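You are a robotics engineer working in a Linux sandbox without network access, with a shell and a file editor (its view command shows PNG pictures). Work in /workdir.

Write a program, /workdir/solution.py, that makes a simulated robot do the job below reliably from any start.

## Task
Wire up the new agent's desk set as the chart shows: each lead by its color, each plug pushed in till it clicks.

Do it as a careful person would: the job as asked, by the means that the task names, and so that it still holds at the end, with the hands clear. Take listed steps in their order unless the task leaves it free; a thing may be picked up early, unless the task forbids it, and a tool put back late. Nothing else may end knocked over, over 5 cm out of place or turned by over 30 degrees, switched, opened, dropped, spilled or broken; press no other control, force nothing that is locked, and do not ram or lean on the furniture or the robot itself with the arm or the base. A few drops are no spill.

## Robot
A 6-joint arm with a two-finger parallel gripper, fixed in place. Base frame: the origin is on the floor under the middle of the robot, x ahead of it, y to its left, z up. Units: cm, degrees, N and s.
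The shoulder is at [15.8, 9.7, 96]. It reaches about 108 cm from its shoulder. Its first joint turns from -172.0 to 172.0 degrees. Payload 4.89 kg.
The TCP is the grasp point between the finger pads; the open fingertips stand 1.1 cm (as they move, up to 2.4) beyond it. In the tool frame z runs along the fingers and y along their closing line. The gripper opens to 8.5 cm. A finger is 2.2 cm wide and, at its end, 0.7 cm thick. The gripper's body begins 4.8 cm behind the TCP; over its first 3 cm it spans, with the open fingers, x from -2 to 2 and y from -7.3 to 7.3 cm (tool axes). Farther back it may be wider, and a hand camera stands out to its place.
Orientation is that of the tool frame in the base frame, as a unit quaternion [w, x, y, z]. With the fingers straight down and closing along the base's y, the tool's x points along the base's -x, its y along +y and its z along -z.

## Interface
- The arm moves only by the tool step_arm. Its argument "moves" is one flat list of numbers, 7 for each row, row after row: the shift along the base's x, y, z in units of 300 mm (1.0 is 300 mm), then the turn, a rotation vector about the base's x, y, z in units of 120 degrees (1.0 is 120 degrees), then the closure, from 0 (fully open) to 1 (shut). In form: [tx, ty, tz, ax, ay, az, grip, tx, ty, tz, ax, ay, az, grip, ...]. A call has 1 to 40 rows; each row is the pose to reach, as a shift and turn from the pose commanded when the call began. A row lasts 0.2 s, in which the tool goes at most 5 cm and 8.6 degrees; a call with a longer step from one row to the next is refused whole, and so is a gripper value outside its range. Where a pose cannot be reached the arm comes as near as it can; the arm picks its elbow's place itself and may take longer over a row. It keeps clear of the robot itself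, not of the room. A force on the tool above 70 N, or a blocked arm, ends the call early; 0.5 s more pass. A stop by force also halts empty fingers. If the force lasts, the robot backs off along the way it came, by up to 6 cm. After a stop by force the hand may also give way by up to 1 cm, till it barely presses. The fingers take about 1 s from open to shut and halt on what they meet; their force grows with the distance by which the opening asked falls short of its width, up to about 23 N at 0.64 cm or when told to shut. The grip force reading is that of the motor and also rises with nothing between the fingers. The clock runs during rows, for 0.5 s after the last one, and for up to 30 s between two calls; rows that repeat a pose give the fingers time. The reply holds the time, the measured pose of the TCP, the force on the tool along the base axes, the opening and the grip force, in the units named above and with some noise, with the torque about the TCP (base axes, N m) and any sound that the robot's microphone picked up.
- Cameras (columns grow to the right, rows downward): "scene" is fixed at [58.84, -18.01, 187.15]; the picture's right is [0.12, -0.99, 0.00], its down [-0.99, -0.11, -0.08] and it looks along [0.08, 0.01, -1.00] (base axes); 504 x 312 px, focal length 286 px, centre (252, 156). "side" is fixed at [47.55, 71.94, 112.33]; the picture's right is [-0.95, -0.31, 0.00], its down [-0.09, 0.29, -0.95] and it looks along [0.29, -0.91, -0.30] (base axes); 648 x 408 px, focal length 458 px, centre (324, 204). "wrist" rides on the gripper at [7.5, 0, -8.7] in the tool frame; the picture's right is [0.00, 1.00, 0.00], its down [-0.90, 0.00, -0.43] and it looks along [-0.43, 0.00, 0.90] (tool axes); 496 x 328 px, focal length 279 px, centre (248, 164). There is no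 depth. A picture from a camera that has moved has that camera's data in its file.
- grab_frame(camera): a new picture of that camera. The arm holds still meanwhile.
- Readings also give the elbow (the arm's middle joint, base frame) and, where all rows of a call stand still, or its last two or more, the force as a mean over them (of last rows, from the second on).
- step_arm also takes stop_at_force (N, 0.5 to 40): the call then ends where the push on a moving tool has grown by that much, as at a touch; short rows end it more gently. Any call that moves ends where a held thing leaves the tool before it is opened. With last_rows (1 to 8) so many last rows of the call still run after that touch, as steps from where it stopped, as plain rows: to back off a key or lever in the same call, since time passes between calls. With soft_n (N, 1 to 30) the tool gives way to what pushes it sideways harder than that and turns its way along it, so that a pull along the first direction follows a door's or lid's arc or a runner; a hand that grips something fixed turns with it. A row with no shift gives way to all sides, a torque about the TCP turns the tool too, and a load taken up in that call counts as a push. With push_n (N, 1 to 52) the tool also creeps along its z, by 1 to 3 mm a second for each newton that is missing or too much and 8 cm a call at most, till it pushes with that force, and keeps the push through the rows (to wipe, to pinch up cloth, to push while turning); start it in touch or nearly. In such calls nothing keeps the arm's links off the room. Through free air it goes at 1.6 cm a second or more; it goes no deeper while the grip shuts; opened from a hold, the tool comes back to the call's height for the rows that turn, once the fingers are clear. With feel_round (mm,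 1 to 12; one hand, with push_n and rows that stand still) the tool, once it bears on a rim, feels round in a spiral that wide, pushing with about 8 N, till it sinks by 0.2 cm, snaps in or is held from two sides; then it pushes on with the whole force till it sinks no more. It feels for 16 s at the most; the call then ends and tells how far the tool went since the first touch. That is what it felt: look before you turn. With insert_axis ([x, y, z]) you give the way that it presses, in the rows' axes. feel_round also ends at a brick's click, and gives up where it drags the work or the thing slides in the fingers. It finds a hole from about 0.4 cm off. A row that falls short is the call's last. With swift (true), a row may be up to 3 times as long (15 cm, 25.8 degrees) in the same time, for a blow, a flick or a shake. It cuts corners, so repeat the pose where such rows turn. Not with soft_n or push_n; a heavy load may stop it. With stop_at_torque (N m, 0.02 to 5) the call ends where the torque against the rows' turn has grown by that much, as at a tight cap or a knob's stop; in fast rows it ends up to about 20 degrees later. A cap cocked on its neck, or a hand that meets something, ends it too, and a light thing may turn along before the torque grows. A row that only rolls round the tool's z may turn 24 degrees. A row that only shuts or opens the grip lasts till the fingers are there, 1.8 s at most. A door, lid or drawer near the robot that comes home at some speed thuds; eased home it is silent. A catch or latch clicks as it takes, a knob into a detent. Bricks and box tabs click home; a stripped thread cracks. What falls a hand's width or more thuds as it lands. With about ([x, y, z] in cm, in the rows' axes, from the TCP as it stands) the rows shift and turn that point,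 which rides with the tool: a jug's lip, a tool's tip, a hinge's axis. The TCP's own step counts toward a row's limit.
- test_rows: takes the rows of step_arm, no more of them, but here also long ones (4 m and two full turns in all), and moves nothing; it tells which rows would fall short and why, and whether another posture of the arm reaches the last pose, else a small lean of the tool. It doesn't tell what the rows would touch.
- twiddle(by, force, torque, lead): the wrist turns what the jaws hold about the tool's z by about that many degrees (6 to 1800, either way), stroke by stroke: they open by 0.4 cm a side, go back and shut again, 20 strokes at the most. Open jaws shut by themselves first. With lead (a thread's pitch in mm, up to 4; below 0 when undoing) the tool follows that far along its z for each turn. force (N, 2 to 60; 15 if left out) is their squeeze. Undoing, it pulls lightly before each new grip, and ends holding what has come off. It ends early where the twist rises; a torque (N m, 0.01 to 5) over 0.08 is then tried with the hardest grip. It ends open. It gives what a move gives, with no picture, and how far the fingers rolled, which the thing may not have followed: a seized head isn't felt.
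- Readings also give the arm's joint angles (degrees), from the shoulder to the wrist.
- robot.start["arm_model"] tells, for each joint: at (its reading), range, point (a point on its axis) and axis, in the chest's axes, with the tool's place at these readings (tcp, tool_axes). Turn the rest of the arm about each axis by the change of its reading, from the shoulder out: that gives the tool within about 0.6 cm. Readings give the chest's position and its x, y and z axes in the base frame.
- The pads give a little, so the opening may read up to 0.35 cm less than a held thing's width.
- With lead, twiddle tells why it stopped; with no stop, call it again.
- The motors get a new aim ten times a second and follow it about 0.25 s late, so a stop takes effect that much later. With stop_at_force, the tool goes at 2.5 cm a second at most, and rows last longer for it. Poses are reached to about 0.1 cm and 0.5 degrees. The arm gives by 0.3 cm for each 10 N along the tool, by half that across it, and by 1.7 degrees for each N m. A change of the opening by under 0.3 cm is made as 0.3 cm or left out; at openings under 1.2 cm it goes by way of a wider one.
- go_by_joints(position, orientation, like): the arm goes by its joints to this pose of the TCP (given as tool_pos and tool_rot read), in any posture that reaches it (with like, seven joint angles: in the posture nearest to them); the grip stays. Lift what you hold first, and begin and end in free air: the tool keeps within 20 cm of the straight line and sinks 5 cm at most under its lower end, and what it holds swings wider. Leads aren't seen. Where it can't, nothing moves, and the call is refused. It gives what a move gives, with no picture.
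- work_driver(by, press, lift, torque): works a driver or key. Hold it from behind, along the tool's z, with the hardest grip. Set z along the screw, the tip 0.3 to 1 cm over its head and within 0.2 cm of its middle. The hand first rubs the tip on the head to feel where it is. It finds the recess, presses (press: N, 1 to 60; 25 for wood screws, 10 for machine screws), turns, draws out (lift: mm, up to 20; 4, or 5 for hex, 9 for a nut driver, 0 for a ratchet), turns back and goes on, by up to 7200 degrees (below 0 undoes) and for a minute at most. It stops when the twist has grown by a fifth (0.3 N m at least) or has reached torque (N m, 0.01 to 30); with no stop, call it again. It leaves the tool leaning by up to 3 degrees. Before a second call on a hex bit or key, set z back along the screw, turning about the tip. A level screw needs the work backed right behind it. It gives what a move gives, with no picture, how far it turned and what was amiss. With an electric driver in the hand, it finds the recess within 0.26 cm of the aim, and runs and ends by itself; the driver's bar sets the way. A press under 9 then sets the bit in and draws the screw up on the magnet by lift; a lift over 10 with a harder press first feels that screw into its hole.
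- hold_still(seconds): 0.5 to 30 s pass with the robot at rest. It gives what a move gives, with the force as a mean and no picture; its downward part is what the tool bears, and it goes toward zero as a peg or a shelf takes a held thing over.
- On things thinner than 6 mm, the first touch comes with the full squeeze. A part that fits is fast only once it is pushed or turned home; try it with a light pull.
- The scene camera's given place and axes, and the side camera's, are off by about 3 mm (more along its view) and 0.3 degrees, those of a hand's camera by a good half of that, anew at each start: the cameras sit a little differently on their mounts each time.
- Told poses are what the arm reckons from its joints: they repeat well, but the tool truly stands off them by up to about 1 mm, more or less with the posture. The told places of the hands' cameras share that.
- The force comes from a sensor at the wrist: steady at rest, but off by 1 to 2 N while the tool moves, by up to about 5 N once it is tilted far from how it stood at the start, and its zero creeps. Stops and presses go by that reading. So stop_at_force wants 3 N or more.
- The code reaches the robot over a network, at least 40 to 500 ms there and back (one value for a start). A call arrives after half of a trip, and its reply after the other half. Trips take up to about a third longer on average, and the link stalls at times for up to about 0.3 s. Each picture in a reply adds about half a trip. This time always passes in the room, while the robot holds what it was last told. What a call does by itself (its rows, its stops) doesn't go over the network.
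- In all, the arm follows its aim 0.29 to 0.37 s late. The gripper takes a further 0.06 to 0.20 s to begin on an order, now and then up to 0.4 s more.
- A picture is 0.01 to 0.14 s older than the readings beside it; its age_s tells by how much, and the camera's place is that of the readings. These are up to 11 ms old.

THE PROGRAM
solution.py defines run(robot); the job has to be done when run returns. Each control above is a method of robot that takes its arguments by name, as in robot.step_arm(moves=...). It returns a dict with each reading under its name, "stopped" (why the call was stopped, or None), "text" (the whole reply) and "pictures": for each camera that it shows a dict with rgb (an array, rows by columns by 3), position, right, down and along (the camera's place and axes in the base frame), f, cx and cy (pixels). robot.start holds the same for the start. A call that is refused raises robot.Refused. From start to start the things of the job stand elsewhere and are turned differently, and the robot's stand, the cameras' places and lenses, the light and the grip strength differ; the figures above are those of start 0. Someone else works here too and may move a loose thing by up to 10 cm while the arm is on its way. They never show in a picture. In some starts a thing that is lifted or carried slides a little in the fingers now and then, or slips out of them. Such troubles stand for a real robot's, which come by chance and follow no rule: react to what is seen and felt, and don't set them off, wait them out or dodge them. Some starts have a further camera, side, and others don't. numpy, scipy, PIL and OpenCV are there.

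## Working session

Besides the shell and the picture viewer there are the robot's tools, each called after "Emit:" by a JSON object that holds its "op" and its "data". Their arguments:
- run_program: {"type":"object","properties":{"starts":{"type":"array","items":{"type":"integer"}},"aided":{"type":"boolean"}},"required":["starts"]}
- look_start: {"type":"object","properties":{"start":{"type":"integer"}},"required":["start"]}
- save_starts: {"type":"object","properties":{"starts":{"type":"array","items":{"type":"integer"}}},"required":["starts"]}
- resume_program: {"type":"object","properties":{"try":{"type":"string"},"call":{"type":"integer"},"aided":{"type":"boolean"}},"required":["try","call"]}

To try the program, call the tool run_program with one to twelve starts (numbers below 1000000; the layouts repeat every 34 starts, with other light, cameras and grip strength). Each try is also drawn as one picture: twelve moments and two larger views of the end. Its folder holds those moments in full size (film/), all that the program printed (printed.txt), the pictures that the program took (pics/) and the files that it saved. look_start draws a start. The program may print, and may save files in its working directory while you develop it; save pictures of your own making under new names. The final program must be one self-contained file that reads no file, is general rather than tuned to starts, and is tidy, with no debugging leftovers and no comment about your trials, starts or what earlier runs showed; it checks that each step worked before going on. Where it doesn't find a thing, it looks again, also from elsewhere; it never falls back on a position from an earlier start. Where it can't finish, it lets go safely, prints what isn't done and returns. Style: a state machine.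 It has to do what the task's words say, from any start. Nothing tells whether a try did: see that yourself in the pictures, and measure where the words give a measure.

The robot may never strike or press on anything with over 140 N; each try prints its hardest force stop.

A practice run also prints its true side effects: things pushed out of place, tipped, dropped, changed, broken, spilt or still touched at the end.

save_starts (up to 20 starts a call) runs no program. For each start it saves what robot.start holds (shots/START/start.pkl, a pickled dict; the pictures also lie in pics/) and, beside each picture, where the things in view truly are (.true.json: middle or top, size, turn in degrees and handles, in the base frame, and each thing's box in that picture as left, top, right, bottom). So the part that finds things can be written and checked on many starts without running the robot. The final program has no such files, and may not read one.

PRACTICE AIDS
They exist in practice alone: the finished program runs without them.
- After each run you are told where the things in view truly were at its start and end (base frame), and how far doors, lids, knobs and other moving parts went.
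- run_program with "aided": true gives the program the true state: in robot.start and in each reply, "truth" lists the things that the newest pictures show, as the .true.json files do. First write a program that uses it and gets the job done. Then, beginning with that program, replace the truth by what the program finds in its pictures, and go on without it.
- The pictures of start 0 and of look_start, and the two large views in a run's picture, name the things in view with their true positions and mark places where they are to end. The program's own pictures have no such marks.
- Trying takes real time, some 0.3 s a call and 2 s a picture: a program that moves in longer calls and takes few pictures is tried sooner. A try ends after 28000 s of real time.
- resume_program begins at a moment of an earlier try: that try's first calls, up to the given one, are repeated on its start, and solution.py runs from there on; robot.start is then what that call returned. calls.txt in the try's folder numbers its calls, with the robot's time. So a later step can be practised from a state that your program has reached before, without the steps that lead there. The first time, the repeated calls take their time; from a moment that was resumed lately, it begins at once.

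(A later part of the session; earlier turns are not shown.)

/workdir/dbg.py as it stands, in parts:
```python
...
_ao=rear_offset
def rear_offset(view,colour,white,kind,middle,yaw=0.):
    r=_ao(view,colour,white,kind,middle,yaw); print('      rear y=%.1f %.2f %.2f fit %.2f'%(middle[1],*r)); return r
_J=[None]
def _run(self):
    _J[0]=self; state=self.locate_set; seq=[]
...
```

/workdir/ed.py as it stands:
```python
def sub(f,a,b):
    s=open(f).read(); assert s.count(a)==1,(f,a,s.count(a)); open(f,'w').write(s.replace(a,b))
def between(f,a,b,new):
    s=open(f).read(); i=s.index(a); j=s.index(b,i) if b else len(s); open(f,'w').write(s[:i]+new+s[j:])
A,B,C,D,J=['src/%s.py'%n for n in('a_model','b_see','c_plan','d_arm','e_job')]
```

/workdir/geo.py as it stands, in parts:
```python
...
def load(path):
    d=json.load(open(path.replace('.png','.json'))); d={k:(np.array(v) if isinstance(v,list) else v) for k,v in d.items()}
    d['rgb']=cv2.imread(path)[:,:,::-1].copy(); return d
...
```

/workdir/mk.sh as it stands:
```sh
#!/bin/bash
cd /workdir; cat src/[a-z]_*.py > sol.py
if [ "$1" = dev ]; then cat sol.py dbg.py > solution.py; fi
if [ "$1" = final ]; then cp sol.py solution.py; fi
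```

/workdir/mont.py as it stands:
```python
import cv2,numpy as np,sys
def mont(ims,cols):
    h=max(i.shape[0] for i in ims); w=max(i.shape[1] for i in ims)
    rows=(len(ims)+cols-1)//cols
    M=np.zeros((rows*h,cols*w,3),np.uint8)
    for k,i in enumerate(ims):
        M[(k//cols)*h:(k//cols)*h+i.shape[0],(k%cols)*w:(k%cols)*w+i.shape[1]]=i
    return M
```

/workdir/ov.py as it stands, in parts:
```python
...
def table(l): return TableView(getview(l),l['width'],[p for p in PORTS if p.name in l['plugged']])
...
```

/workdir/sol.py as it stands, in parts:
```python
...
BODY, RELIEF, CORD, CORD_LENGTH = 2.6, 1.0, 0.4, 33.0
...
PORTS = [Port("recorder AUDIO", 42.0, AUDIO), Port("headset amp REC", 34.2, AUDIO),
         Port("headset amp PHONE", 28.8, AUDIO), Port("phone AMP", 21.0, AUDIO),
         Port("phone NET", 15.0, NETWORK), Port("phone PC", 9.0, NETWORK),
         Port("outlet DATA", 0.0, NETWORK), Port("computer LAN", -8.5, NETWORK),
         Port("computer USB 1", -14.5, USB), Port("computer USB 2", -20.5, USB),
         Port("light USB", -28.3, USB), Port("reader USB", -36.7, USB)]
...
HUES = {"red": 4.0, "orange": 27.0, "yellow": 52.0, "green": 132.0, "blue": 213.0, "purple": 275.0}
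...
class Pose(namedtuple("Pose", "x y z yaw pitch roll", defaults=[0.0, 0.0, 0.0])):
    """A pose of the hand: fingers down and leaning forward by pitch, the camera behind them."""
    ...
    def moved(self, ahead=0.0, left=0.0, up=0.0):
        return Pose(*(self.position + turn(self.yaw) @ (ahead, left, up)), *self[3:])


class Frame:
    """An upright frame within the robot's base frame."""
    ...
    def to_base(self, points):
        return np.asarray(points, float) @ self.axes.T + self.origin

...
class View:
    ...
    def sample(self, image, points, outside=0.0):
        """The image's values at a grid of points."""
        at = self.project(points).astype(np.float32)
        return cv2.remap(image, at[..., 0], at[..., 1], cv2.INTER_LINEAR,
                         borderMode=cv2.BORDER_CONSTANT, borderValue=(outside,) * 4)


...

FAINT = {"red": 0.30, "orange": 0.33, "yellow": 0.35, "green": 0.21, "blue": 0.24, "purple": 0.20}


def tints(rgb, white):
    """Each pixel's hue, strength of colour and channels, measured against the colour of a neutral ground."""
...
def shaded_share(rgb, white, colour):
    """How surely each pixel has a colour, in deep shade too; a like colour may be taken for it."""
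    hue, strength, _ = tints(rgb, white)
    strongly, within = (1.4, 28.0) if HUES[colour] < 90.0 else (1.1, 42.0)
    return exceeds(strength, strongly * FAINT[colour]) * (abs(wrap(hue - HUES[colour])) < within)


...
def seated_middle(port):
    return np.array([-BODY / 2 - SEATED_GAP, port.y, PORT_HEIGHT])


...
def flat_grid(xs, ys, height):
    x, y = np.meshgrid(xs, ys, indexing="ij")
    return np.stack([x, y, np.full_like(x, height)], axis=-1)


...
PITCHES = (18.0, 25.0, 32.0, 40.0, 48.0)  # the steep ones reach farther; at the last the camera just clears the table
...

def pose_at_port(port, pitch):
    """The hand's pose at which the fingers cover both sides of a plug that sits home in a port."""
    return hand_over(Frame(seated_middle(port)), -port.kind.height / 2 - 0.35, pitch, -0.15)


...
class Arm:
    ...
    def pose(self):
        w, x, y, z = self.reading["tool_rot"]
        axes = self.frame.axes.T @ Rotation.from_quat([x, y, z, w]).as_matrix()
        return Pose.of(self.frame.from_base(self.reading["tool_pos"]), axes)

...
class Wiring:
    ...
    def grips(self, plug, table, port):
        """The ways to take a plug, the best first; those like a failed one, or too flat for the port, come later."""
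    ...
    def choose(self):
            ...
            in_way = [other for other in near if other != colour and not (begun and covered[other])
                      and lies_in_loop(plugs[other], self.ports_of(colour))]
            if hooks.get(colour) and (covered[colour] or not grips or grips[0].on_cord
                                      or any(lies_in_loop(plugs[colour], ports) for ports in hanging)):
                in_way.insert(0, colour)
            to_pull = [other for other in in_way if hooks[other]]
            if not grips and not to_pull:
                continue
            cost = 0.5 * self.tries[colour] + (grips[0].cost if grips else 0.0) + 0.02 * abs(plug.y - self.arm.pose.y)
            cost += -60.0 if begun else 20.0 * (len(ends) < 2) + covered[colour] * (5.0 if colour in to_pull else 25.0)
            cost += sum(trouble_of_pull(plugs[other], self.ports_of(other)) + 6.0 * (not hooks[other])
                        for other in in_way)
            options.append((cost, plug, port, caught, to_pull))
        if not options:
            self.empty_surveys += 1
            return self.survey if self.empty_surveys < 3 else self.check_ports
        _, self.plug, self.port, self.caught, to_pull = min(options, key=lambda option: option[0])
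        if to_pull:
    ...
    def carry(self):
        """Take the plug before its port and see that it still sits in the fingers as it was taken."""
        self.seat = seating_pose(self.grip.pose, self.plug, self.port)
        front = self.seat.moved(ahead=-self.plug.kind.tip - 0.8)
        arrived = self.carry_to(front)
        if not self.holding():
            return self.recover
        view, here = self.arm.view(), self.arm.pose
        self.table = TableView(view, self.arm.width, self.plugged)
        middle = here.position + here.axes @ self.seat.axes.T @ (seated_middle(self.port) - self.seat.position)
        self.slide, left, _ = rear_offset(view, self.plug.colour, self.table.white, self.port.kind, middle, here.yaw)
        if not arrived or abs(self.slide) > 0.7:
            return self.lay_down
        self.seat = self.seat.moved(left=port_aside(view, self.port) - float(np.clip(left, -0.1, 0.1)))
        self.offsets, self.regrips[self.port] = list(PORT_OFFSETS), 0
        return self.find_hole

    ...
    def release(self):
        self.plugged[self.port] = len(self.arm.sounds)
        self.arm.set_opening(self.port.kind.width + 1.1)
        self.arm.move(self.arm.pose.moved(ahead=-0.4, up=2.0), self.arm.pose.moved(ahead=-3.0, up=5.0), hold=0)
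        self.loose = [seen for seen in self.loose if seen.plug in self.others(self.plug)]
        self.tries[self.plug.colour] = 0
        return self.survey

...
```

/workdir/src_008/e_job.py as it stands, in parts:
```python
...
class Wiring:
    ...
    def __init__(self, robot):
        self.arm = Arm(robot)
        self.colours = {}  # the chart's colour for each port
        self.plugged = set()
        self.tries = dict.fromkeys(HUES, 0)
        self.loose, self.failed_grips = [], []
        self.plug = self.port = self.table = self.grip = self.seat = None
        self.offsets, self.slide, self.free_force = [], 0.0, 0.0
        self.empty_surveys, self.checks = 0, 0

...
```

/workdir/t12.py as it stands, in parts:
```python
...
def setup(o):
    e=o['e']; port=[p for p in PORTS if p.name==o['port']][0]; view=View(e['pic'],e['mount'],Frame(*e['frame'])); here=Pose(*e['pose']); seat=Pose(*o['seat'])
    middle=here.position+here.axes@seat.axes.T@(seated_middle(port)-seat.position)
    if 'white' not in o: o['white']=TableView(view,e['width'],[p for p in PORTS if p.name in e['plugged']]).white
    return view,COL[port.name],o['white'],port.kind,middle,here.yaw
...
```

```bash
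cd /workdir; cat > t14.py <<'EOF'
from t12 import *
import os
xs=np.arange(-1.5,1.5,0.03)
if not os.path.exists('prof.pkl'):
    P=[]
    for o in D:
        view,colour,white,kind,middle,yaw=setup(o); fr=Frame(middle,yaw)
        pts=fr.to_base(flat_grid(BODY/2+xs, np.linspace(-0.3,0.3,9)*kind.width, kind.height/2-0.04))
        share=view.sample(shaded_share(view.rgb,white,colour),pts).mean(axis=1)
        hue,strength,ratio=tints(view.rgb,white)
        sat=(strength*np.cos(np.radians(hue-HUES[colour]))).astype(np.float32)
        P.append(dict(run=o['run'][9:],k=o['k'],c=colour,pitch=o['seat'][4],rear=float(o['rear'][0]),dz=o['dz'],entries=o['entries'],regrip=o['regrip'],ok=o['ok'],share=share,
           chroma=view.sample(sat*ratio.max(axis=2),pts).mean(axis=1),sat=view.sample(sat,pts).mean(axis=1),lum=view.sample(ratio.max(axis=2).astype(np.float32),pts).mean(axis=1)))
    pickle.dump(P,open('prof.pkl','wb'))
P=pickle.load(open('prof.pkl','rb'))
np.set_printoptions(precision=2,suppress=True,linewidth=150)
def short(p,mode):
    w=(xs>p['rear']-0.7)&(xs<p['rear']+0.5)
    if mode==0: sc=-ndimage.gaussian_filter1d(p['chroma'],2.0,order=1)
    if mode==1: sc=-ndimage.gaussian_filter1d(p['sat'],2.0,order=1)
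    if mode==2: sc=-ndimage.gaussian_filter1d(p['chroma'],2.0,order=1)/(ndimage.gaussian_filter1d(abs(p['chroma']),4.0)+0.03)
    return p['rear']-xs[np.argmax(sc*w)]+0.09
good=[p for p in P if p['ok'] and not p['regrip'] and p['entries']==1 and p['pitch']<28]
for m in range(3):
    for c in HUES:
        d=np.array([short(p,m) for p in good if p['c']==c]); print(m,c,len(d),np.percentile(d,[0,3,25,50,75,97,100]),(d>0.12).sum())
for p in P:
    if not any(p is g for g in good): print(p['run'],p['k'],p['c'][:3],'p%.0f'%p['pitch'],np.array([short(p,m) for m in range(3)]),'dz %.2f'%p['dz'],p['entries'],p['regrip'])
EOF
python t14.py
```

```text
0 red 93 [-0.22 -0.12 -0.03 -0.    0.03  0.08  0.09] 0
0 orange 89 [-0.17 -0.12 -0.03  0.02  0.05  0.1   0.12] 0
0 yellow 95 [-0.14 -0.1  -0.04 -0.01  0.02  0.07  0.1 ] 0
0 green 87 [-0.15 -0.11 -0.03  0.01  0.03  0.1   0.12] 0
0 blue 91 [-0.19 -0.12  0.05  0.09  0.15  0.23  0.3 ] 30
0 purple 93 [-0.19 -0.09 -0.01  0.02  0.05  0.08  0.14] 1
1 red 93 [-0.37 -0.2  -0.12 -0.06 -0.    0.06  0.09] 0
1 orange 89 [-0.19 -0.13 -0.03 -0.    0.04  0.07  0.12] 0
1 yellow 95 [-0.11 -0.07 -0.02  0.01  0.04  0.1   0.13] 1
1 green 87 [-0.23 -0.16 -0.07 -0.02  0.02  0.08  0.13] 1
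1 blue 91 [-0.15  0.03  0.11  0.15  0.19  0.31  0.36] 61
1 purple 93 [-0.22 -0.09 -0.01  0.04  0.06  0.1   0.14] 2
2 red 93 [-0.34 -0.21 -0.13 -0.09 -0.06 -0.01 -0.  ] 0
2 orange 89 [-0.26 -0.22 -0.11 -0.09 -0.06 -0.03 -0.  ] 0
2 yellow 95 [-0.2  -0.15 -0.1  -0.07 -0.05 -0.    0.02] 0
2 green 87 [-0.26 -0.21 -0.11 -0.08 -0.06 -0.01  0.01] 0
2 blue 91 [-0.36 -0.17 -0.01  0.1   0.16  0.24  0.36] 35
2 purple 93 [-0.31 -0.2  -0.09 -0.06 -0.04  0.01  0.05] 0
79 63 blu p18 [0.18 0.18 0.03] dz -0.01 1 1
82 34 gre p18 [0.12 0.18 0.03] dz -0.01 1 1
82 99 blu p18 [0.17 0.2  0.08] dz 0.00 1 1
87 37 gre p18 [-0.01  0.02 -0.07] dz -0.04 1 1
89 61 gre p18 [0.2  0.23 0.11] dz 0.04 1 1
105 38 ora p48 [-0.4   0.29 -0.4 ] dz 0.05 1 0
108 38 gre p18 [ 0.09  0.06 -0.  ] dz 0.01 1 1
118 68 pur p40 [-0.4   0.08 -0.4 ] dz 0.05 1 0
120 44 blu p18 [0.16 0.25 0.16] dz 0.09 1 1
123 69 gre p18 [0.11 0.17 0.02] dz 0.04 1 1
123 78 red p18 [0.27 0.3  0.18] dz 0.12 3 2
125 12 ora p48 [-0.33 -0.33 -0.39] dz 0.03 1 0
127 36 ora p32 [0.17 0.2  0.11] dz -0.02 1 0
127 48 pur p18 [-0.27 -0.27 -0.36] dz 0.04 6 0
128 48 ora p32 [ 0.06  0.09 -0.09] dz 0.01 1 0
133 15 ora p18 [-0.1  -0.13 -0.25] dz 0.07 2 0
504411 88 gre p18 [0.22 0.19 0.1 ] dz 0.09 1 1
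504411 96 red p18 [0.47 0.38 0.38] dz -0.02 5 2
519813 63 gre p18 [0.14 0.14 0.05] dz 0.05 1 1
531048 67 yel p18 [-0.05 -0.05 -0.11] dz -0.03 3 1
56239 38 ora p48 [-0.4  -0.28 -0.4 ] dz -0.01 1 0
56239 53 red p18 [-0.23 -0.32 -0.32] dz -0.23 1 1
56239 57 blu p18 [0.21 0.24 0.15] dz 0.11 3 0
56239 69 gre p18 [ 0.12  0.09 -0.  ] dz -0.05 1 1
566794 94 gre p40 [-0.35 -0.38 -0.38] dz -0.03 1 0
571339 38 ora p48 [-0.31 -0.4  -0.4 ] dz -0.03 2 0
624649 100 blu p18 [ 0.03  0.03 -0.21] dz -0.18 1 1
643962 34 pur p18 [0.39 0.36 0.27] dz 0.15 10 0
643962 39 pur p18 [0.57 0.48 0.51] dz 0.22 1 1
643962 44 pur p18 [0.55 0.55 0.46] dz 0.17 1 1
643962 49 pur p18 [0.49 0.46 0.43] dz 0.20 1 1
643962 54 pur p18 [0.44 0.47 0.41] dz 0.21 1 1
643962 59 pur p18 [0.57 0.51 0.51] dz 0.20 1 1
643962 64 pur p18 [0.45 0.48 0.39] dz 0.20 1 1
643962 69 pur p18 [0.48 0.48 0.39] dz 0.18 1 1
643962 74 pur p18 [0.51 0.54 0.45] dz 0.24 1 1
```

```bash
cd /workdir; cat > /tmp/e1.py <<'EOF'
from ed import *
open(B,'a').write('''

def nose_dip(view, colour, white, kind, middle, yaw, rear):
    """The angle by which a held plug points down, from how short it looks from behind; 0 where that is slight."""
    fronts = rear + np.arange(-0.8, 0.6, 0.03)
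    top = flat_grid(BODY / 2 + fronts, np.linspace(-0.3, 0.3, 9) * kind.width, kind.height / 2 - 0.04)
    hue, strength, ratio = tints(view.rgb, white)
    chroma = (strength * ratio.max(axis=2) * np.cos(np.radians(hue - HUES[colour]))).astype(np.float32)
    along = view.sample(chroma, Frame(middle, yaw).to_base(top)).mean(axis=1)
    front = fronts[np.argmin(ndimage.gaussian_filter1d(along, 2.0, order=1))]
    shortening = rear - front + 0.09
    return float(min(shortening / SHORTENING, 16.0)) if shortening > 0.25 else 0.0
''')
sub(B,'''FAINT = {"red": 0.30, "orange": 0.33, "yellow": 0.35, "green": 0.21, "blue": 0.24, "purple": 0.20}
''','''FAINT = {"red": 0.30, "orange": 0.33, "yellow": 0.35, "green": 0.21, "blue": 0.24, "purple": 0.20}
''')
sub(B,'''def rear_offset(view''','''SHORTENING, REAR_SHIFT = 0.039, 0.052  # how a held plug's looks change with each degree by which it points down


def rear_offset(view''')
sub(C,'''def pose_at_port(port, pitch):''','''def levelled(seat, port, dip, slide):
    """A seating pose made good for a plug that points down by an angle and sits farther ahead in the fingers."""
    edge = seated_middle(port) + (BODY / 2, 0.0, -port.kind.height / 2)
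    lever = Rotation.from_euler("y", -dip, degrees=True).apply(seat.moved(ahead=-slide).position - edge)
    return Pose(*(edge + lever), seat.yaw, seat.pitch + dip, seat.roll)


def pose_at_port(port, pitch):''')
sub(J,'''        self.slide, left, _ = rear_offset(view, self.plug.colour, self.table.white, self.port.kind, middle, here.yaw)
        if not arrived or abs(self.slide) > 0.7:
            return self.lay_down
''','''        expected = view, self.plug.colour, self.table.white, self.port.kind, middle, here.yaw
        self.slide, left, _ = rear_offset(*expected)
        dip = nose_dip(*expected, self.slide) if here.pitch < PITCHES[2] - 1.0 else 0.0
        self.slide -= REAR_SHIFT * dip
        if not arrived or abs(self.slide) > 0.7:
            return self.lay_down
        if dip:
            self.seat, self.slide = levelled(self.seat, self.port, dip, self.slide), 0.0
''')
sub(J,'''        self.tries[self.plug.colour] = 0
''','''        self.tries = dict.fromkeys(HUES, 0)
''')
sub(J,'''            cost = 0.5 * self.tries[colour] + (grips[0].cost if grips else 0.0) + 0.02 * abs(plug.y - self.arm.pose.y)
''','''            cost = (grips[0].cost if grips else 0.0) + 0.02 * abs(plug.y - self.arm.pose.y)
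            cost += 0.5 * self.tries[colour] + 25.0 * max(self.tries[colour] - 3, 0)  # a stubborn lead gives way
''')
sub('dbg.py','''_J=[None]
''','''_nd=nose_dip
def nose_dip(*a):
    r=_nd(*a)
    if r: print('      DIP %.1f'%r)
    return r
_J=[None]
''')
EOF
python /tmp/e1.py; ./mk.sh dev; cat > t15.py <<'EOF'
from t12 import *
for o in D:
    if o['seat'][4]<31:
        d=nose_dip(*setup(o),float(o['rear'][0]))
        if d: print(o['run'][9:],o['k'],o['port'],'dip %.1f slide %.2f'%(d,float(o['rear'][0])-REAR_SHIFT*d),'dz %.2f'%o['dz'],o['entries'],o['regrip'], np.round(np.subtract(levelled(Pose(*o['seat']),[p for p in PORTS if p.name==o['port']][0],d,float(o['rear'][0])-REAR_SHIFT*d),o['seat']),2))
EOF
python t15.py; cat rs.py
```

```text
82 102 outlet DATA dip 8.2 slide -0.55 dz 0.06 1 0 [ 0.16  0.   -0.25  0.    8.21  0.  ]
123 78 headset amp REC dip 6.7 slide -0.35 dz 0.12 3 2 [ 0.03  0.   -0.23  0.    6.67  0.  ]
129 42 outlet DATA dip 6.7 slide -0.27 dz -0.04 1 0 [-0.04 -0.   -0.24  0.    6.67  0.  ]
504411 96 headset amp REC dip 12.1 slide -0.67 dz -0.02 5 2 [ 0.13  0.   -0.36  0.   12.05  0.  ]
643962 34 light USB dip 9.7 slide -0.15 dz 0.15 10 0 [-0.3   0.   -0.39  0.    9.74  0.  ]
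643962 39 light USB dip 14.4 slide -0.27 dz 0.22 1 1 [-0.37  0.   -0.55  0.   14.36  0.  ]
643962 44 light USB dip 13.6 slide -0.31 dz 0.17 1 1 [-0.31  0.   -0.5   0.   13.59  0.  ]
643962 49 light USB dip 12.8 slide -0.27 dz 0.20 1 1 [-0.3   0.   -0.48  0.   12.82  0.  ]
643962 54 light USB dip 11.3 slide -0.27 dz 0.21 1 1 [-0.24  0.   -0.42  0.   11.28  0.  ]
643962 59 light USB dip 14.4 slide -0.27 dz 0.20 1 1 [-0.36  0.   -0.55  0.   14.36  0.  ]
643962 64 light USB dip 11.3 slide -0.23 dz 0.20 1 1 [-0.27  0.   -0.43  0.   11.28  0.  ]
643962 69 light USB dip 12.1 slide -0.27 dz 0.18 1 1 [-0.29  0.   -0.45  0.   12.05  0.  ]
643962 74 light USB dip 13.6 slide -0.35 dz 0.24 1 1 [-0.27  0.   -0.5   0.   13.59  0.  ]
"""rs.py RUN pic#: dev build that resumes at that picture; prints the call number"""
import sys,pickle,os,re
l=pickle.load(open(f'runs/{sys.argv[1]}/log.pkl','rb'))[int(sys.argv[2])-1]
os.system('./mk.sh dev'); s=open('solution.py').read()
open('solution.py','w').write(s.replace('_RESUME=None','_RESUME='+repr(dict(frame=(l['frame'][0].tolist(),float(l['frame'][1])),mount=l['mount'].tolist(),plugged=l['plugged']))))
print(l['t']); os.system(f"grep grab_frame runs/{sys.argv[1]}/calls.txt | sed -n {sys.argv[2]}p | cut -c1-100")
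```

```bash
cd /workdir; python - <<'EOF'
from ed import *
sub(B,"if shortening > 0.25 else","if shortening > 0.3 else")
EOF
python rs.py 018_start643962 35; ls runs | grep 643962
```

```text
229 400.2 s grab_frame
400.0
017_start643962
018_start643962
```

Emit:
{"op": "resume_program", "data": {"try": "018_start643962", "call": 229}}

```text
start 643962: the program ran to its end; ended at 929 s after 287 calls; force stops 0; side effects: none; picture: runs/019_start643962/film.png
truly, at the start (base frame, cm): red lead middle [62.1, 2.8, 74.3]; red plug middle [73.7, 3.1, 74.5], turned -104.0 degrees; red plug middle [72.3, -2.8, 74.5], turned -104.0 degrees; green lead middle [63.2, 22.9, 74.3]; green plug middle [74.4, 20.0, 74.5], turned -119.0 degrees; green plug middle [71.5, 14.7, 74.5], turned -119.0 degrees; blue lead middle [54.9, -29.1, 74.3]; blue plug middle [65.1, -23.6, 74.7], turned -77.0 degrees; blue plug middle [66.5, -29.5, 74.6], turned -77.0 degrees; yellow lead middle [65.6, -23.9, 74.3]; yellow plug middle [72.9, -14.9, 74.6], turned -54.0 degrees; yellow plug middle [76.4, -19.8, 74.6], turned -54.0 degrees; purple lead middle [55.4, -58.6, 74.3]; purple plug middle [63.3, -50.5, 74.5], turned -60.0 degrees; purple plug middle [66.3, -55.7, 74.5], turned -60.0 degrees; orange lead middle [60.4, -37.0, 74.3]
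truly, at the end (base frame, cm): red lead middle [69.4, 13.5, 75.8]; red plug middle [80.4, 16.5, 77.3], turned -90.0 degrees; red plug middle [80.4, 8.7, 77.3], turned -90.0 degrees; green lead middle [69.3, -0.6, 75.8]; green plug middle [80.3, 3.3, 77.3], turned -90.0 degrees; green plug middle [80.3, -4.5, 77.3], turned -90.0 degrees; blue lead middle [69.7, -17.9, 75.7]; blue plug middle [80.3, -10.6, 77.3], turned -90.0 degrees; blue plug middle [80.3, -25.5, 77.3], turned -90.0 degrees; yellow lead middle [70.0, -25.5, 75.8]; yellow plug middle [80.3, -16.5, 77.3], turned -90.0 degrees; yellow plug middle [80.3, -34.1, 77.3], turned -90.0 degrees; purple lead middle [69.8, -47.3, 75.7]; purple plug middle [80.1, -40.0, 77.3], turned -90.0 degrees; purple plug middle [80.0, -53.9, 77.3], turned -90.0 degrees; orange lead middle [69.8, -54.6, 75.7]
                                                                                                                                                                                                                                                                                                                                                                                                                                                                                                                                                                                                                                                                                                                                                                                                                                                                                                                                                                                                                                                                                                                                                                                                                                                                                                                                                                                                                                                                                                                                                                                           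                                                                                                                                                                                                                                                                                                                                                                                                                                                                                                                                                                                                                                                                                                                                                                                                                                                                     
SUMMARY t=929 plugged 12 {'make_room': 2, 'inspect': 10, 'grasp': 10, 'draw_out': 1, 'carry': 9, 'find_hole': 9, 'lay_down': 1} []
```

```bash
cd /workdir; grep -v '^\s*$' runs/019_start643962/printed.txt | sed -n '1,24p' | cut -c1-170; python rs.py 018_start643962 42
```

```text
411 #3 survey [2.1s] red(-8.0 28.7 -13 f0.90) red(-9.5 22.9 -14 f0.87) yel(-5.2 5.6 35 f0.87) yel(-8.8 10.5 36 f0.86) gre(-10.2 40.5 -29 f0.81) gre(-7.2 45.7 -25 f0.74) b
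411 #3 choose [0.7s] pur(-5.8 -28.4 -3 f0.86) -> light USB then inspect
418 #4 inspect [0.5s] pur(-5.8 -28.3 -3 f0.89) -> light USB grip (-6.67 -28.27 2.76 -3.09 18.00) cord=False open 2.9 cost 0.0
      fingers 1.5 at z 0.15 -> z 0.11 w 1.68 F (1.18 0.27 0.03)
      fingers 0.0 at z 0.11 -> z 0.11 w 1.68 F (1.17 0.32 0.02)
429 #4 grasp [0.0s] tipz 0.11 w 1.68 
      rear y=-28.2 0.48 0.04 fit 0.95
      DIP 14.4
435 #5 carry [0.2s] seat (-2.69 -28.34 5.05 0.00 32.19) w 1.68
      call (-4.06 -28.39 5.10) F (2.00 0.20 -0.10) w 1.68 8.0  
      call (-3.10 -28.33 5.06) F (-8.85 4.74 -0.62) w 1.68 13.0 stopped in row 12: the force on the tool changed by as much as was ask 
441 #5 find_hole [0.0s] 
      call (-3.14 -28.33 5.06) F (3.08 -0.10 -0.41) w 1.68 None  
      call (-2.54 -28.34 5.06) F (-5.51 1.89 1.22) w 1.68 20.08040350903178  snap
      call (-2.54 -28.34 5.06) F (-5.60 1.69 1.40) w 1.68 None  
446 #5 press_home [0.0s] 
450 #5 release [0.0s] 
457 #7 survey [1.2s] red(-8.1 28.7 -13 f0.89) red(-9.5 22.9 -13 f0.87) yel(-5.2 5.6 35 f0.88) yel(-8.7 10.5 35 f0.87) gre(-10.3 40.5 -27 f0.81) gre(-7.3 45.7 -27 f0.74) b
457 #7 choose [0.6s] gre(-10.3 40.5 -27 f0.81) -> phone AMP then make_room
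      call (-20.84 28.62 2.31) F (0.60 -0.20 0.80) w 0.0 4.0 stopped in row 8: the force on the tool changed by as much as was aske 
477 #7 make_room [0.0s] red(-8.1 28.7 -13 f0.89) red(-9.5 22.9 -13 f0.87) end (-38.13 29.70) survey
483 #9 survey [1.2s] red(-20.8 30.3 -5 f0.92) red(-22.1 24.7 -7 f0.88) yel(-8.8 10.5 36 f0.86) yel(-5.3 5.6 35 f0.86) gre(-10.2 40.4 -29 f0.81) gre(-7.3 45.7 -28 f0.75) b
483 #9 choose [0.5s] gre(-10.2 40.4 -29 f0.81) -> phone AMP then inspect
488 #10 inspect [0.4s] gre(-10.4 40.4 -29 f0.92) -> phone AMP grip (-11.11 40.83 2.76 -29.31 18.00) cord=False open 2.3 cost 0.0
266 462.7 s grab_frame
462.5
```

```bash
cd /workdir; grep -v '^\s*$' runs/018_start504411/printed.txt | grep -v '^      ' | grep -v ' survey \| find_hole \| press_home ' | cut -c1-150 | sed -n '1,140p'
```

```text
2 #1 locate_set [4.7s] 
9 #2 read_chart [0.1s] 
24 #7 sight_ports [0.5s] (76.62 -20.61 74.16) -0.13 mount (0.06 -0.20 0.27)[18, 18, 18, 18]
38 #10 choose [1.1s] blu(-3.3 -1.9 -28 f0.87) -> phone NET then make_room
59 #10 make_room [0.0s] yel(-9.4 8.9 -20 f0.83) yel(-8.9 14.8 -25 f0.81) end (-38.14 17.03) survey
71 #13 choose [0.9s] blu(-3.3 -1.9 -28 f0.87) -> phone NET then inspect
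76 #14 inspect [0.5s] blu(-3.4 -2.0 -28 f0.92) -> phone NET grip (-4.15 -1.56 2.76 -28.44 18.00) cord=False open 2.7 cost 0.0
87 #14 grasp [0.0s] tipz 0.11 w 1.48 
99 #15 carry [0.3s] seat (-2.33 14.96 5.45 0.00 17.94) w 1.48
115 #15 release [0.0s] 
127 #18 choose [0.7s] blu(-6.1 -6.8 -45 f0.85) -> outlet DATA then inspect
132 #19 inspect [0.5s] blu(-6.3 -6.8 -46 f0.91) -> outlet DATA grip (-6.88 -6.21 2.76 -46.08 18.00) cord=False open 2.7 cost 0.0
143 #19 grasp [0.0s] tipz 0.15 w 1.48 
151 #20 carry [0.3s] seat (-2.34 -0.03 5.49 0.00 17.79) w 1.52
164 #20 release [0.0s] 
176 #23 choose [0.8s] pur(-8.4 -27.9 32 f0.86) -> computer USB 1 then make_room
198 #23 make_room [0.0s] ora(-10.6 -20.1 25 f0.85) ora(-13.1 -14.7 25 f0.83) end (-38.06 -24.43) survey
208 #26 choose [0.7s] pur(-8.4 -27.9 32 f0.87) -> computer USB 1 then inspect
215 #27 inspect [0.5s] pur(-8.5 -27.8 33 f0.92) -> computer USB 1 grip (-12.00 -30.10 2.60 32.85 6.00) cord=True open 1.6 cost 4.4
225 #27 grasp [0.0s] tipz 0.00 w 0.33 
228 #27 draw_out [0.0s] 
243 #27 lay_down [0.6s] 
253 #30 choose [0.6s] pur(-10.1 -29.3 11 f0.86) -> computer USB 1 then inspect
259 #31 inspect [0.5s] pur(-10.1 -29.3 12 f0.93) -> computer USB 1 grip (-10.94 -29.44 2.76 11.67 18.00) cord=False open 2.9 cost 0.0
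271 #31 grasp [0.0s] tipz 0.14 w 1.68 
283 #32 carry [0.2s] seat (-2.33 -14.54 5.64 0.00 18.26) w 1.68
295 #32 release [0.0s] 
306 #35 choose [0.6s] pur(-5.7 -31.8 -35 f0.85) -> light USB then inspect
313 #36 inspect [0.5s] pur(-5.7 -31.9 -37 f0.92) -> light USB grip (-6.43 -31.36 2.76 -36.62 18.00) cord=False open 2.9 cost 0.0
324 #36 grasp [0.0s] tipz 0.19 w 1.72 
331 #37 carry [0.2s] seat (-2.42 -28.37 5.68 0.00 17.72) w 1.72
343 #37 release [0.0s] 
353 #40 choose [0.5s] ora(-21.0 -23.2 12 f0.88) -> reader USB then inspect
359 #41 inspect [0.5s] ora(-21.1 -23.1 12 f0.92) -> reader USB grip (-21.92 -23.28 2.76 12.21 18.00) cord=False open 2.9 cost 0.0
370 #41 grasp [0.0s] tipz 0.18 w 1.68 
384 #42 carry [0.2s] seat (-2.32 -36.72 5.68 0.00 18.51) w 1.72
398 #42 release [0.0s] 
409 #45 choose [0.4s] ora(-21.7 -17.5 91 f0.85) -> computer USB 2 then inspect
414 #46 inspect [0.5s] ora(-21.9 -17.3 91 f0.88) -> computer USB 2 grip (-21.84 -18.17 2.76 90.86 18.00) cord=False open 2.9 cost 0.0
426 #46 grasp [0.0s] tipz 0.03 w 1.68 
437 #47 carry [0.2s] seat (-2.35 -20.49 5.52 0.00 17.98) w 1.72
449 #47 release [0.0s] 
456 #49 choose [0.4s] red(-5.3 24.0 2 f0.85) -> recorder AUDIO then make_room
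476 #49 make_room [0.0s] red(-5.3 24.0 2 f0.85) red(-13.3 17.6 -0 f0.80) end (-38.08 23.50) survey
482 #51 choose [0.2s] yel(-22.5 11.7 -10 f0.80) -> computer LAN then inspect
486 #52 inspect [0.5s] yel(-22.6 11.8 -11 f0.89) -> computer LAN grip (-23.46 11.97 2.76 -10.98 18.00) cord=False open 2.7 cost 0.0
498 #52 grasp [0.0s] tipz 0.16 w 1.48 
514 #53 carry [0.2s] seat (-2.34 -8.49 5.50 0.00 17.58) w 1.48
527 #53 release [0.0s] 
530 #54 choose [0.3s] yel(-18.9 18.3 79 f0.76) -> phone PC then inspect
536 #55 inspect [0.4s] yel(-18.9 18.6 81 f0.86) -> phone PC grip (-19.73 13.51 2.60 81.22 6.00) cord=True open 1.6 cost 5.9
546 #55 grasp [0.0s] tipz 0.01 w 0.33 
549 #55 draw_out [0.0s] 
565 #55 lay_down [0.5s] 
568 #56 choose [0.4s] yel(-19.8 16.5 48 f0.78) -> phone PC then inspect
572 #57 inspect [0.5s] yel(-19.8 16.8 52 f0.87) -> phone PC grip (-22.87 9.78 2.60 116.60 6.00) cord=True open 1.6 cost 5.3
584 #57 grasp [0.0s] tipz 0.11 w 0.33 
587 #57 draw_out [0.0s] 
602 #57 lay_down [0.5s] 
605 #58 choose [0.4s] yel(-12.4 13.2 31 f0.70) -> phone PC then inspect
609 #59 inspect [0.5s] yel(-12.4 13.2 29 f0.87) -> phone PC grip (-18.18 9.37 2.60 73.61 6.00) cord=True open 1.6 cost 11.3
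The grip on the yellow lead did not hold; trying anew.
621 #59 grasp [0.0s] tipz 0.08 w 2.44 FAILED
628 #61 choose [0.4s] yel(-12.3 13.1 28 f0.81) -> phone PC then inspect
632 #62 inspect [0.6s] yel(-12.3 13.3 27 f0.88) -> phone PC grip (-18.13 9.00 2.60 81.76 6.00) cord=True open 1.6 cost 14.2
The grip on the yellow lead did not hold; trying anew.
644 #62 grasp [0.0s] tipz 0.08 w 2.41 FAILED
652 #64 choose [0.4s] yel(-12.3 13.3 29 f0.82) -> phone PC then inspect
656 #65 inspect [0.5s] yel(-12.3 13.4 28 f0.93) -> phone PC grip (-17.36 10.87 2.60 28.15 6.00) cord=True open 1.6 cost 17.6
The grip on the yellow lead did not hold; trying anew.
666 #65 grasp [0.0s] tipz 0.08 w 2.44 FAILED
672 #67 choose [0.4s] yel(-12.3 13.2 28 f0.81) -> phone PC then inspect
676 #68 inspect [0.4s] yel(-12.4 13.3 27 f0.92) -> phone PC grip (-18.12 9.06 2.60 82.32 6.00) cord=True open 1.6 cost 17.5
The grip on the yellow lead did not hold; trying anew.
687 #68 grasp [0.0s] tipz 0.08 w 2.41 FAILED
695 #70 choose [0.3s] yel(-12.3 13.3 28 f0.81) -> phone PC then inspect
699 #71 inspect [0.4s] yel(-12.3 13.4 27 f0.89) -> phone PC grip (-17.39 10.83 2.60 27.05 6.00) cord=True open 1.6 cost 21.6
The grip on the yellow lead did not hold; trying anew.
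708 #71 grasp [0.0s] tipz 0.08 w 2.37 FAILED
714 #73 choose [0.3s] yel(-12.2 13.1 27 f0.80) -> phone PC then inspect
718 #74 inspect [0.4s] yel(-12.3 13.2 26 f0.88) -> phone PC grip (-18.13 9.11 2.60 86.32 6.00) cord=True open 1.6 cost 22.1
The grip on the yellow lead did not hold; trying anew.
730 #74 grasp [0.0s] tipz 0.08 w 2.37 FAILED
738 #76 choose [0.3s] yel(-12.2 13.3 28 f0.82) -> phone PC then inspect
742 #77 inspect [0.4s] yel(-12.3 13.4 28 f0.92) -> phone PC grip (-15.98 11.50 2.60 27.74 6.00) cord=True open 1.6 cost 23.6
The grip on the yellow lead did not hold; trying anew.
751 #77 grasp [0.0s] tipz 0.08 w 2.37 FAILED
758 #79 choose [0.3s] yel(-12.2 13.4 28 f0.81) -> phone PC then inspect
762 #80 inspect [0.4s] yel(-12.3 13.4 27 f0.88) -> phone PC grip (-18.05 9.21 2.60 87.26 6.00) cord=True open 1.6 cost 26.0
The grip on the yellow lead did not hold; trying anew.
773 #80 grasp [0.0s] tipz 0.08 w 2.37 FAILED
781 #82 choose [0.3s] gre(-14.4 29.3 -13 f0.88) -> headset amp PHONE then inspect
784 #83 inspect [0.5s] gre(-14.4 29.3 -13 f0.92) -> headset amp PHONE grip (-15.25 29.45 2.76 -13.49 18.00) cord=False open 2.3 cost 0.0
795 #83 grasp [0.0s] tipz 0.13 w 1.12 
805 #84 carry [0.2s] seat (-2.36 28.78 5.58 0.00 18.23) w 1.12
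818 #84 release [0.0s] 
824 #86 choose [0.2s] gre(-19.4 16.0 -51 f0.85) -> phone AMP then inspect
828 #87 inspect [0.4s] gre(-19.5 15.9 -52 f0.93) -> phone AMP grip (-19.99 16.55 2.76 -52.34 18.00) cord=False open 2.3 cost 0.0
839 #87 grasp [0.0s] tipz 0.16 w 1.12 
851 #88 carry [0.2s] seat (-2.37 20.97 5.60 0.00 18.17) w 1.12
The plug in the phone AMP port is not surely home; pressing it again.
874 #88 regrip [0.0s] 
889 #88 release [0.0s] 
895 #90 choose [0.1s] red(-20.8 21.7 78 f0.82) -> recorder AUDIO then inspect
900 #91 inspect [0.4s] red(-21.0 21.7 80 f0.93) -> recorder AUDIO grip (-21.12 20.88 2.76 79.60 18.00) cord=False open 2.3 cost 0.0
911 #91 grasp [0.0s] tipz 0.13 w 1.12 
963 #91 unthread [0.0s] 
973 #92 carry [0.2s] seat (-2.29 41.99 5.58 0.00 18.37) w 1.12
987 #92 release [0.0s] 
993 #94 choose [0.1s] red(-21.0 20.1 -129 f0.88) -> headset amp REC then inspect
1000 #95 inspect [0.4s] red(-21.3 20.0 -128 f0.93) -> headset amp REC grip (-20.75 20.64 2.76 -128.27 18.00) cord=False open 2.3 cost 0.0
1010 #95 grasp [0.0s] tipz 0.05 w 1.12 
1024 #96 carry [0.2s] seat (-2.30 34.20 5.49 0.00 17.81) w 1.08
The plug in the headset amp REC port is not surely home; pressing it again.
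1064 #96 regrip [0.0s] 
The plug in the headset amp REC port is not surely home; pressing it again.
1081 #96 regrip [0.0s] 
1088 #96 release [0.0s] 
1094 #98 choose [0.0s] red(-1.5 34.2 0 f0.00) -> headset amp REC then survey
1096 #99 choose [0.0s] red(-1.5 34.2 0 f0.00) -> headset amp REC then survey
1098 #100 choose [0.0s] red(-1.5 34.2 0 f0.00) -> headset amp REC then check_ports
1124 #111 check_ports [1.9s] 
1128 #111 park [0.0s] 
Not done: the phone PC port has no plug in it.
1128 #111 report [0.0s] 
SUMMARY t=1128 plugged 11 {'make_room': 3, 'inspect': 22, 'grasp': 22, 'draw_out': 3, 'unthread': 1, 'carry': 11, 'find_hole': 11, 'regrip': 3, 'lay_d
```

```bash
cd /workdir; python rs.py 018_start504411 58
```

```text
329 605.4 s grab_frame
605.1
```

Emit:
{"op": "resume_program", "data": {"try": "018_start504411", "call": 329}}

```text
start 504411: the program ran to its end; ended at 3061 s after 1425 calls; force stops 0; side effects: none; picture: runs/020_start504411/film.png
truly, at the start (base frame, cm): red lead middle [61.6, 1.3, 74.4]; red plug middle [73.7, 3.8, 74.5], turned -92.0 degrees; red plug middle [71.9, -2.0, 74.5], turned -91.0 degrees; green lead middle [50.8, 8.8, 74.3]; green plug middle [62.4, 8.7, 74.5], turned -105.0 degrees; green plug middle [60.8, 3.0, 74.6], turned -108.0 degrees; blue lead middle [62.0, -19.8, 74.3]; blue plug middle [73.3, -22.5, 74.6], turned -119.0 degrees; blue plug middle [70.4, -27.8, 74.6], turned -119.0 degrees; yellow lead middle [57.1, -4.9, 74.4]; yellow plug middle [67.8, -5.8, 74.7], turned -115.0 degrees; yellow plug middle [67.3, -11.7, 74.6], turned -112.0 degrees; purple lead middle [60.6, -57.0, 74.3]; purple plug middle [68.1, -48.4, 74.5], turned -56.0 degrees; purple plug middle [71.4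, -53.3, 74.5], turned -56.0 degrees; orange lead middle [54.8, -42.5, 74.3]
truly, at the end (base frame, cm): red lead middle [64.9, 16.5, 75.8]; red plug middle [75.3, 21.5, 77.3], turned -90.0 degrees; red plug middle [75.3, 13.7, 77.3], turned -90.0 degrees; green lead middle [64.3, 4.6, 75.7]; green plug middle [75.3, 8.3, 77.3], turned -90.0 degrees; green plug middle [75.3, 0.5, 77.3], turned -91.0 degrees; blue lead middle [62.1, -16.9, 76.0]; blue plug middle [67.0, -8.7, 75.6], turned -91.0 degrees; blue plug middle [75.3, -20.5, 77.3], turned -90.0 degrees; yellow lead middle [65.2, -20.2, 75.8]; yellow plug middle [75.3, -11.5, 77.3], turned -90.0 degrees; yellow plug middle [75.3, -29.0, 77.3], turned -90.0 degrees; purple lead middle [64.6, -41.9, 75.7]; purple plug middle [75.1, -35.0, 77.3], turned -90.0 degrees; purple plug middle [75.1, -48.8, 77.3], turned -90.0 degrees; orange lead middle [64.7, -49.1, 75.8]
                                                                                                                                                                                                                                                                                                                                                                                                                                                                                                                                                                                                                                                                                                                                                                                                                                                                                                                                                                                                                                                                                                                                                                                                                                                                                                                                                                                                                                                                                                                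                                                                                                                                                                                                                                                                                                                                                                                                                                                                                                                                                                                                                                                                                                                                                                                                                                                                                                           
SUMMARY t=3061 plugged 11 {'make_room': 1, 'inspect': 64, 'grasp': 64, 'draw_out': 4, 'carry': 44, 'find_hole': 11, 'regrip': 10, 'lay_down': 41, 'recover': 3} ['pop']
```

```bash
cd /workdir; grep -v '^\s*$' runs/020_start504411/printed.txt | grep -v '^      [cf]' | grep -v ' survey \| find_hole \| press_home \| choose ' | cut -c1-150 | sed -n '1,110p'
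```

```text
623 #4 inspect [0.5s] yel(-12.4 13.2 29 f0.88) -> phone PC grip (-18.23 9.40 2.60 68.53 6.00) cord=True open 1.6 cost 10.7
The grip on the yellow lead did not hold; trying anew.
634 #4 grasp [0.0s] tipz 0.08 w 2.44 FAILED
645 #7 inspect [0.5s] yel(-12.4 13.2 27 f0.88) -> phone PC grip (-18.32 9.57 2.60 67.15 6.00) cord=True open 1.6 cost 15.0
The grip on the yellow lead did not hold; trying anew.
656 #7 grasp [0.0s] tipz 0.08 w 2.41 FAILED
667 #10 inspect [0.5s] yel(-12.4 13.3 27 f0.88) -> phone PC grip (-18.23 8.98 2.60 76.99 6.00) cord=True open 1.6 cost 18.2
The grip on the yellow lead did not hold; trying anew.
678 #10 grasp [0.0s] tipz 0.08 w 2.44 FAILED
689 #13 inspect [0.5s] yel(-12.4 13.3 27 f0.88) -> phone PC grip (-17.42 10.81 2.60 27.23 6.00) cord=True open 1.6 cost 17.0
The grip on the yellow lead did not hold; trying anew.
699 #13 grasp [0.0s] tipz 0.08 w 2.44 FAILED
709 #16 inspect [0.5s] yel(-12.3 13.1 26 f0.88) -> phone PC grip (-18.17 8.98 2.60 86.03 6.00) cord=True open 1.6 cost 22.4
The grip on the yellow lead did not hold; trying anew.
720 #16 grasp [0.0s] tipz 0.08 w 2.37 FAILED
732 #19 inspect [0.5s] yel(-12.4 13.3 27 f0.88) -> phone PC grip (-17.47 10.84 2.60 27.30 6.00) cord=True open 1.6 cost 20.7
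The grip on the yellow lead did not hold; trying anew.
742 #19 grasp [0.0s] tipz 0.08 w 2.37 FAILED
752 #22 inspect [0.5s] gre(-14.4 29.2 -14 f0.93) -> headset amp PHONE grip (-15.24 29.41 2.76 -13.56 18.00) cord=False open 2.3 cost 0.0
763 #22 grasp [0.0s] tipz 0.12 w 1.12 
      rear y=28.8 -0.04 0.04 fit 0.96
773 #23 carry [0.2s] seat (-2.36 28.77 5.57 0.00 18.18) w 1.08
786 #23 release [0.0s] 
797 #26 inspect [0.4s] gre(-20.7 15.2 -68 f0.92) -> phone AMP grip (-20.97 16.01 3.14 -68.29 18.00) cord=False open 2.3 cost 5.4
808 #26 grasp [0.0s] tipz 0.52 w 1.08 
      rear y=21.0 0.20 0.04 fit 0.97
820 #27 carry [0.2s] seat (-2.31 20.96 5.96 0.00 17.94) w 1.12
The plug in the phone AMP port is not surely home; pressing it again.
838 #27 regrip [0.0s] 
845 #27 release [0.0s] 
855 #30 inspect [0.5s] yel(-12.2 13.1 26 f0.89) -> phone PC grip (-17.39 10.82 2.60 20.90 6.00) cord=True open 1.6 cost 23.1
The grip on the yellow lead did not hold; trying anew.
865 #30 grasp [0.0s] tipz 0.08 w 2.37 FAILED
875 #33 inspect [0.4s] yel(-12.2 13.0 25 f0.93) -> phone PC grip (-18.20 9.05 2.60 84.89 6.00) cord=True open 1.6 cost 26.5
The grip on the yellow lead did not hold; trying anew.
886 #33 grasp [0.0s] tipz 0.08 w 2.37 FAILED
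898 #36 inspect [0.5s] yel(-12.2 13.2 26 f0.88) -> phone PC grip (-13.62 12.49 3.14 26.11 18.00) cord=False open 2.7 cost 12.7
909 #36 grasp [0.0s] tipz 0.53 w 1.52 
      rear y=9.1 1.20 0.64 fit 0.76
      DIP 16.0
918 #37 carry [0.2s] seat (-4.23 8.97 4.84 0.00 34.04) w 1.52
The plug in the phone PC port is not surely home; pressing it again.
939 #37 regrip [0.0s] 
The yellow lead has slipped out of the fingers; looking for it.
942 #37 recover [0.0s] 
953 #40 inspect [0.5s] yel(-3.1 8.8 -13 f0.92) -> phone PC grip (-3.97 8.99 2.76 -13.12 18.00) cord=False open 2.7 cost 0.0
964 #40 grasp [0.0s] tipz 0.07 w 1.48 
      rear y=8.9 -0.04 0.00 fit 0.94
970 #41 carry [0.2s] seat (-2.37 8.94 5.41 0.00 18.09) w 1.48
982 #41 release [0.0s] 
1013 #43 make_room [0.0s] red(-22.5 21.6 95 f0.84) red(-11.9 15.7 10 f0.80) end (-38.10 6.31) survey
1023 #46 inspect [0.4s] red(-25.9 17.6 43 f0.93) -> recorder AUDIO grip (-26.55 17.05 2.76 43.44 18.00) cord=False open 2.3 cost 0.0
1034 #46 grasp [0.0s] tipz 0.10 w 1.08 
      rear y=41.9 0.08 0.04 fit 0.96
1052 #47 carry [0.2s] seat (-2.34 41.98 5.54 0.00 17.88) w 1.08
1068 #47 release [0.0s] 
1078 #49 inspect [0.5s] red(-17.4 19.3 -108 f0.87) -> headset amp REC grip (-17.15 20.06 2.76 -108.18 18.00) cord=False open 2.3 cost 0.0
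1089 #49 grasp [0.0s] tipz 0.08 w 1.12 
      rear y=34.2 0.44 0.04 fit 0.94
      DIP 10.5
1100 #50 carry [0.2s] seat (-2.69 34.17 5.10 0.00 27.98) w 1.12
1114 #50 release [0.0s] 
      rear y=34.2 -0.08 0.04 fit 0.93
      rear y=28.8 0.04 0.00 fit 0.94
1117 #52 check_ports [0.4s] 
The plug in the headset amp PHONE port is not surely home; pressing it again.
1125 #52 regrip [0.0s] 
1133 #52 release [0.0s] 
      rear y=28.8 0.04 0.00 fit 0.95
      rear y=21.0 -0.08 0.04 fit 0.94
1136 #54 check_ports [0.4s] 
The plug in the phone AMP port is not surely home; pressing it again.
1144 #54 regrip [0.0s] 
1154 #54 release [0.0s] 
      rear y=21.0 0.00 0.00 fit 0.94
      rear y=15.0 1.20 -0.80 fit 0.73
1158 #56 check_ports [0.4s] 
The plug in the phone NET port is not surely home; pressing it again.
1165 #56 regrip [0.0s] 
The blue lead has slipped out of the fingers; looking for it.
1169 #56 recover [0.0s] 
1185 #60 inspect [0.5s] blu(-4.2 19.1 10 f0.93) -> phone NET grip (-5.76 18.82 2.76 10.25 18.00) cord=False open 2.7 cost 0.4
The grip on the blue lead did not hold; trying anew.
1193 #60 grasp [0.0s] tipz 0.12 w 3.52 FAILED
1200 #62 inspect [0.6s] blu(-4.2 19.1 11 f0.93) -> phone NET grip (-8.18 17.99 2.60 25.61 6.00) cord=True open 1.6 cost 4.4
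1210 #62 grasp [0.0s] tipz -0.01 w 0.29 
1213 #62 draw_out [0.0s] 
1227 #62 lay_down [0.5s] 
1234 #64 inspect [0.5s] blu(-7.1 13.8 -8 f0.93) -> phone NET grip (-7.90 13.87 2.76 -7.99 18.00) cord=False open 2.7 cost 0.0
1245 #64 grasp [0.0s] tipz 0.14 w 1.52 
      rear y=15.0 -0.08 0.00 fit 0.96
1252 #65 carry [0.2s] seat (-2.31 15.05 5.49 0.00 18.24) w 1.48
The plug in the phone NET port is not surely home; pressing it again.
1336 #65 regrip [0.0s] 
The blue lead has slipped out of the fingers; looking for it.
1339 #65 recover [0.0s] 
1346 #67 inspect [0.5s] blu(-2.2 14.5 -5 f0.93) -> phone NET grip (-3.08 14.58 2.76 -4.70 18.00) cord=False open 2.7 cost 0.0
1357 #67 grasp [0.0s] tipz 0.10 w 1.48 
      rear y=15.0 -0.04 0.00 fit 0.95
      DIP 16.0
1363 #68 carry [0.2s] seat (-2.33 15.00 5.45 0.00 18.21) w 1.48
1376 #68 lay_down [0.5s] 
1382 #70 inspect [0.5s] blu(-6.0 15.0 -1 f0.92) -> phone NET grip (-6.84 15.00 2.76 -0.68 18.00) cord=False open 2.7 cost 0.0
1393 #70 grasp [0.0s] tipz 0.14 w 1.52 
      rear y=15.0 -0.08 0.00 fit 0.94
      DIP 16.0
1400 #71 carry [0.2s] seat (-2.34 15.00 5.48 0.00 17.72) w 1.48
1412 #71 lay_down [0.5s] 
1418 #73 inspect [0.5s] blu(-6.0 15.0 -0 f0.92) -> phone NET grip (-6.84 14.97 2.76 -0.26 18.00) cord=False open 2.7 cost 0.0
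1430 #73 grasp [0.0s] tipz 0.13 w 1.52 
```

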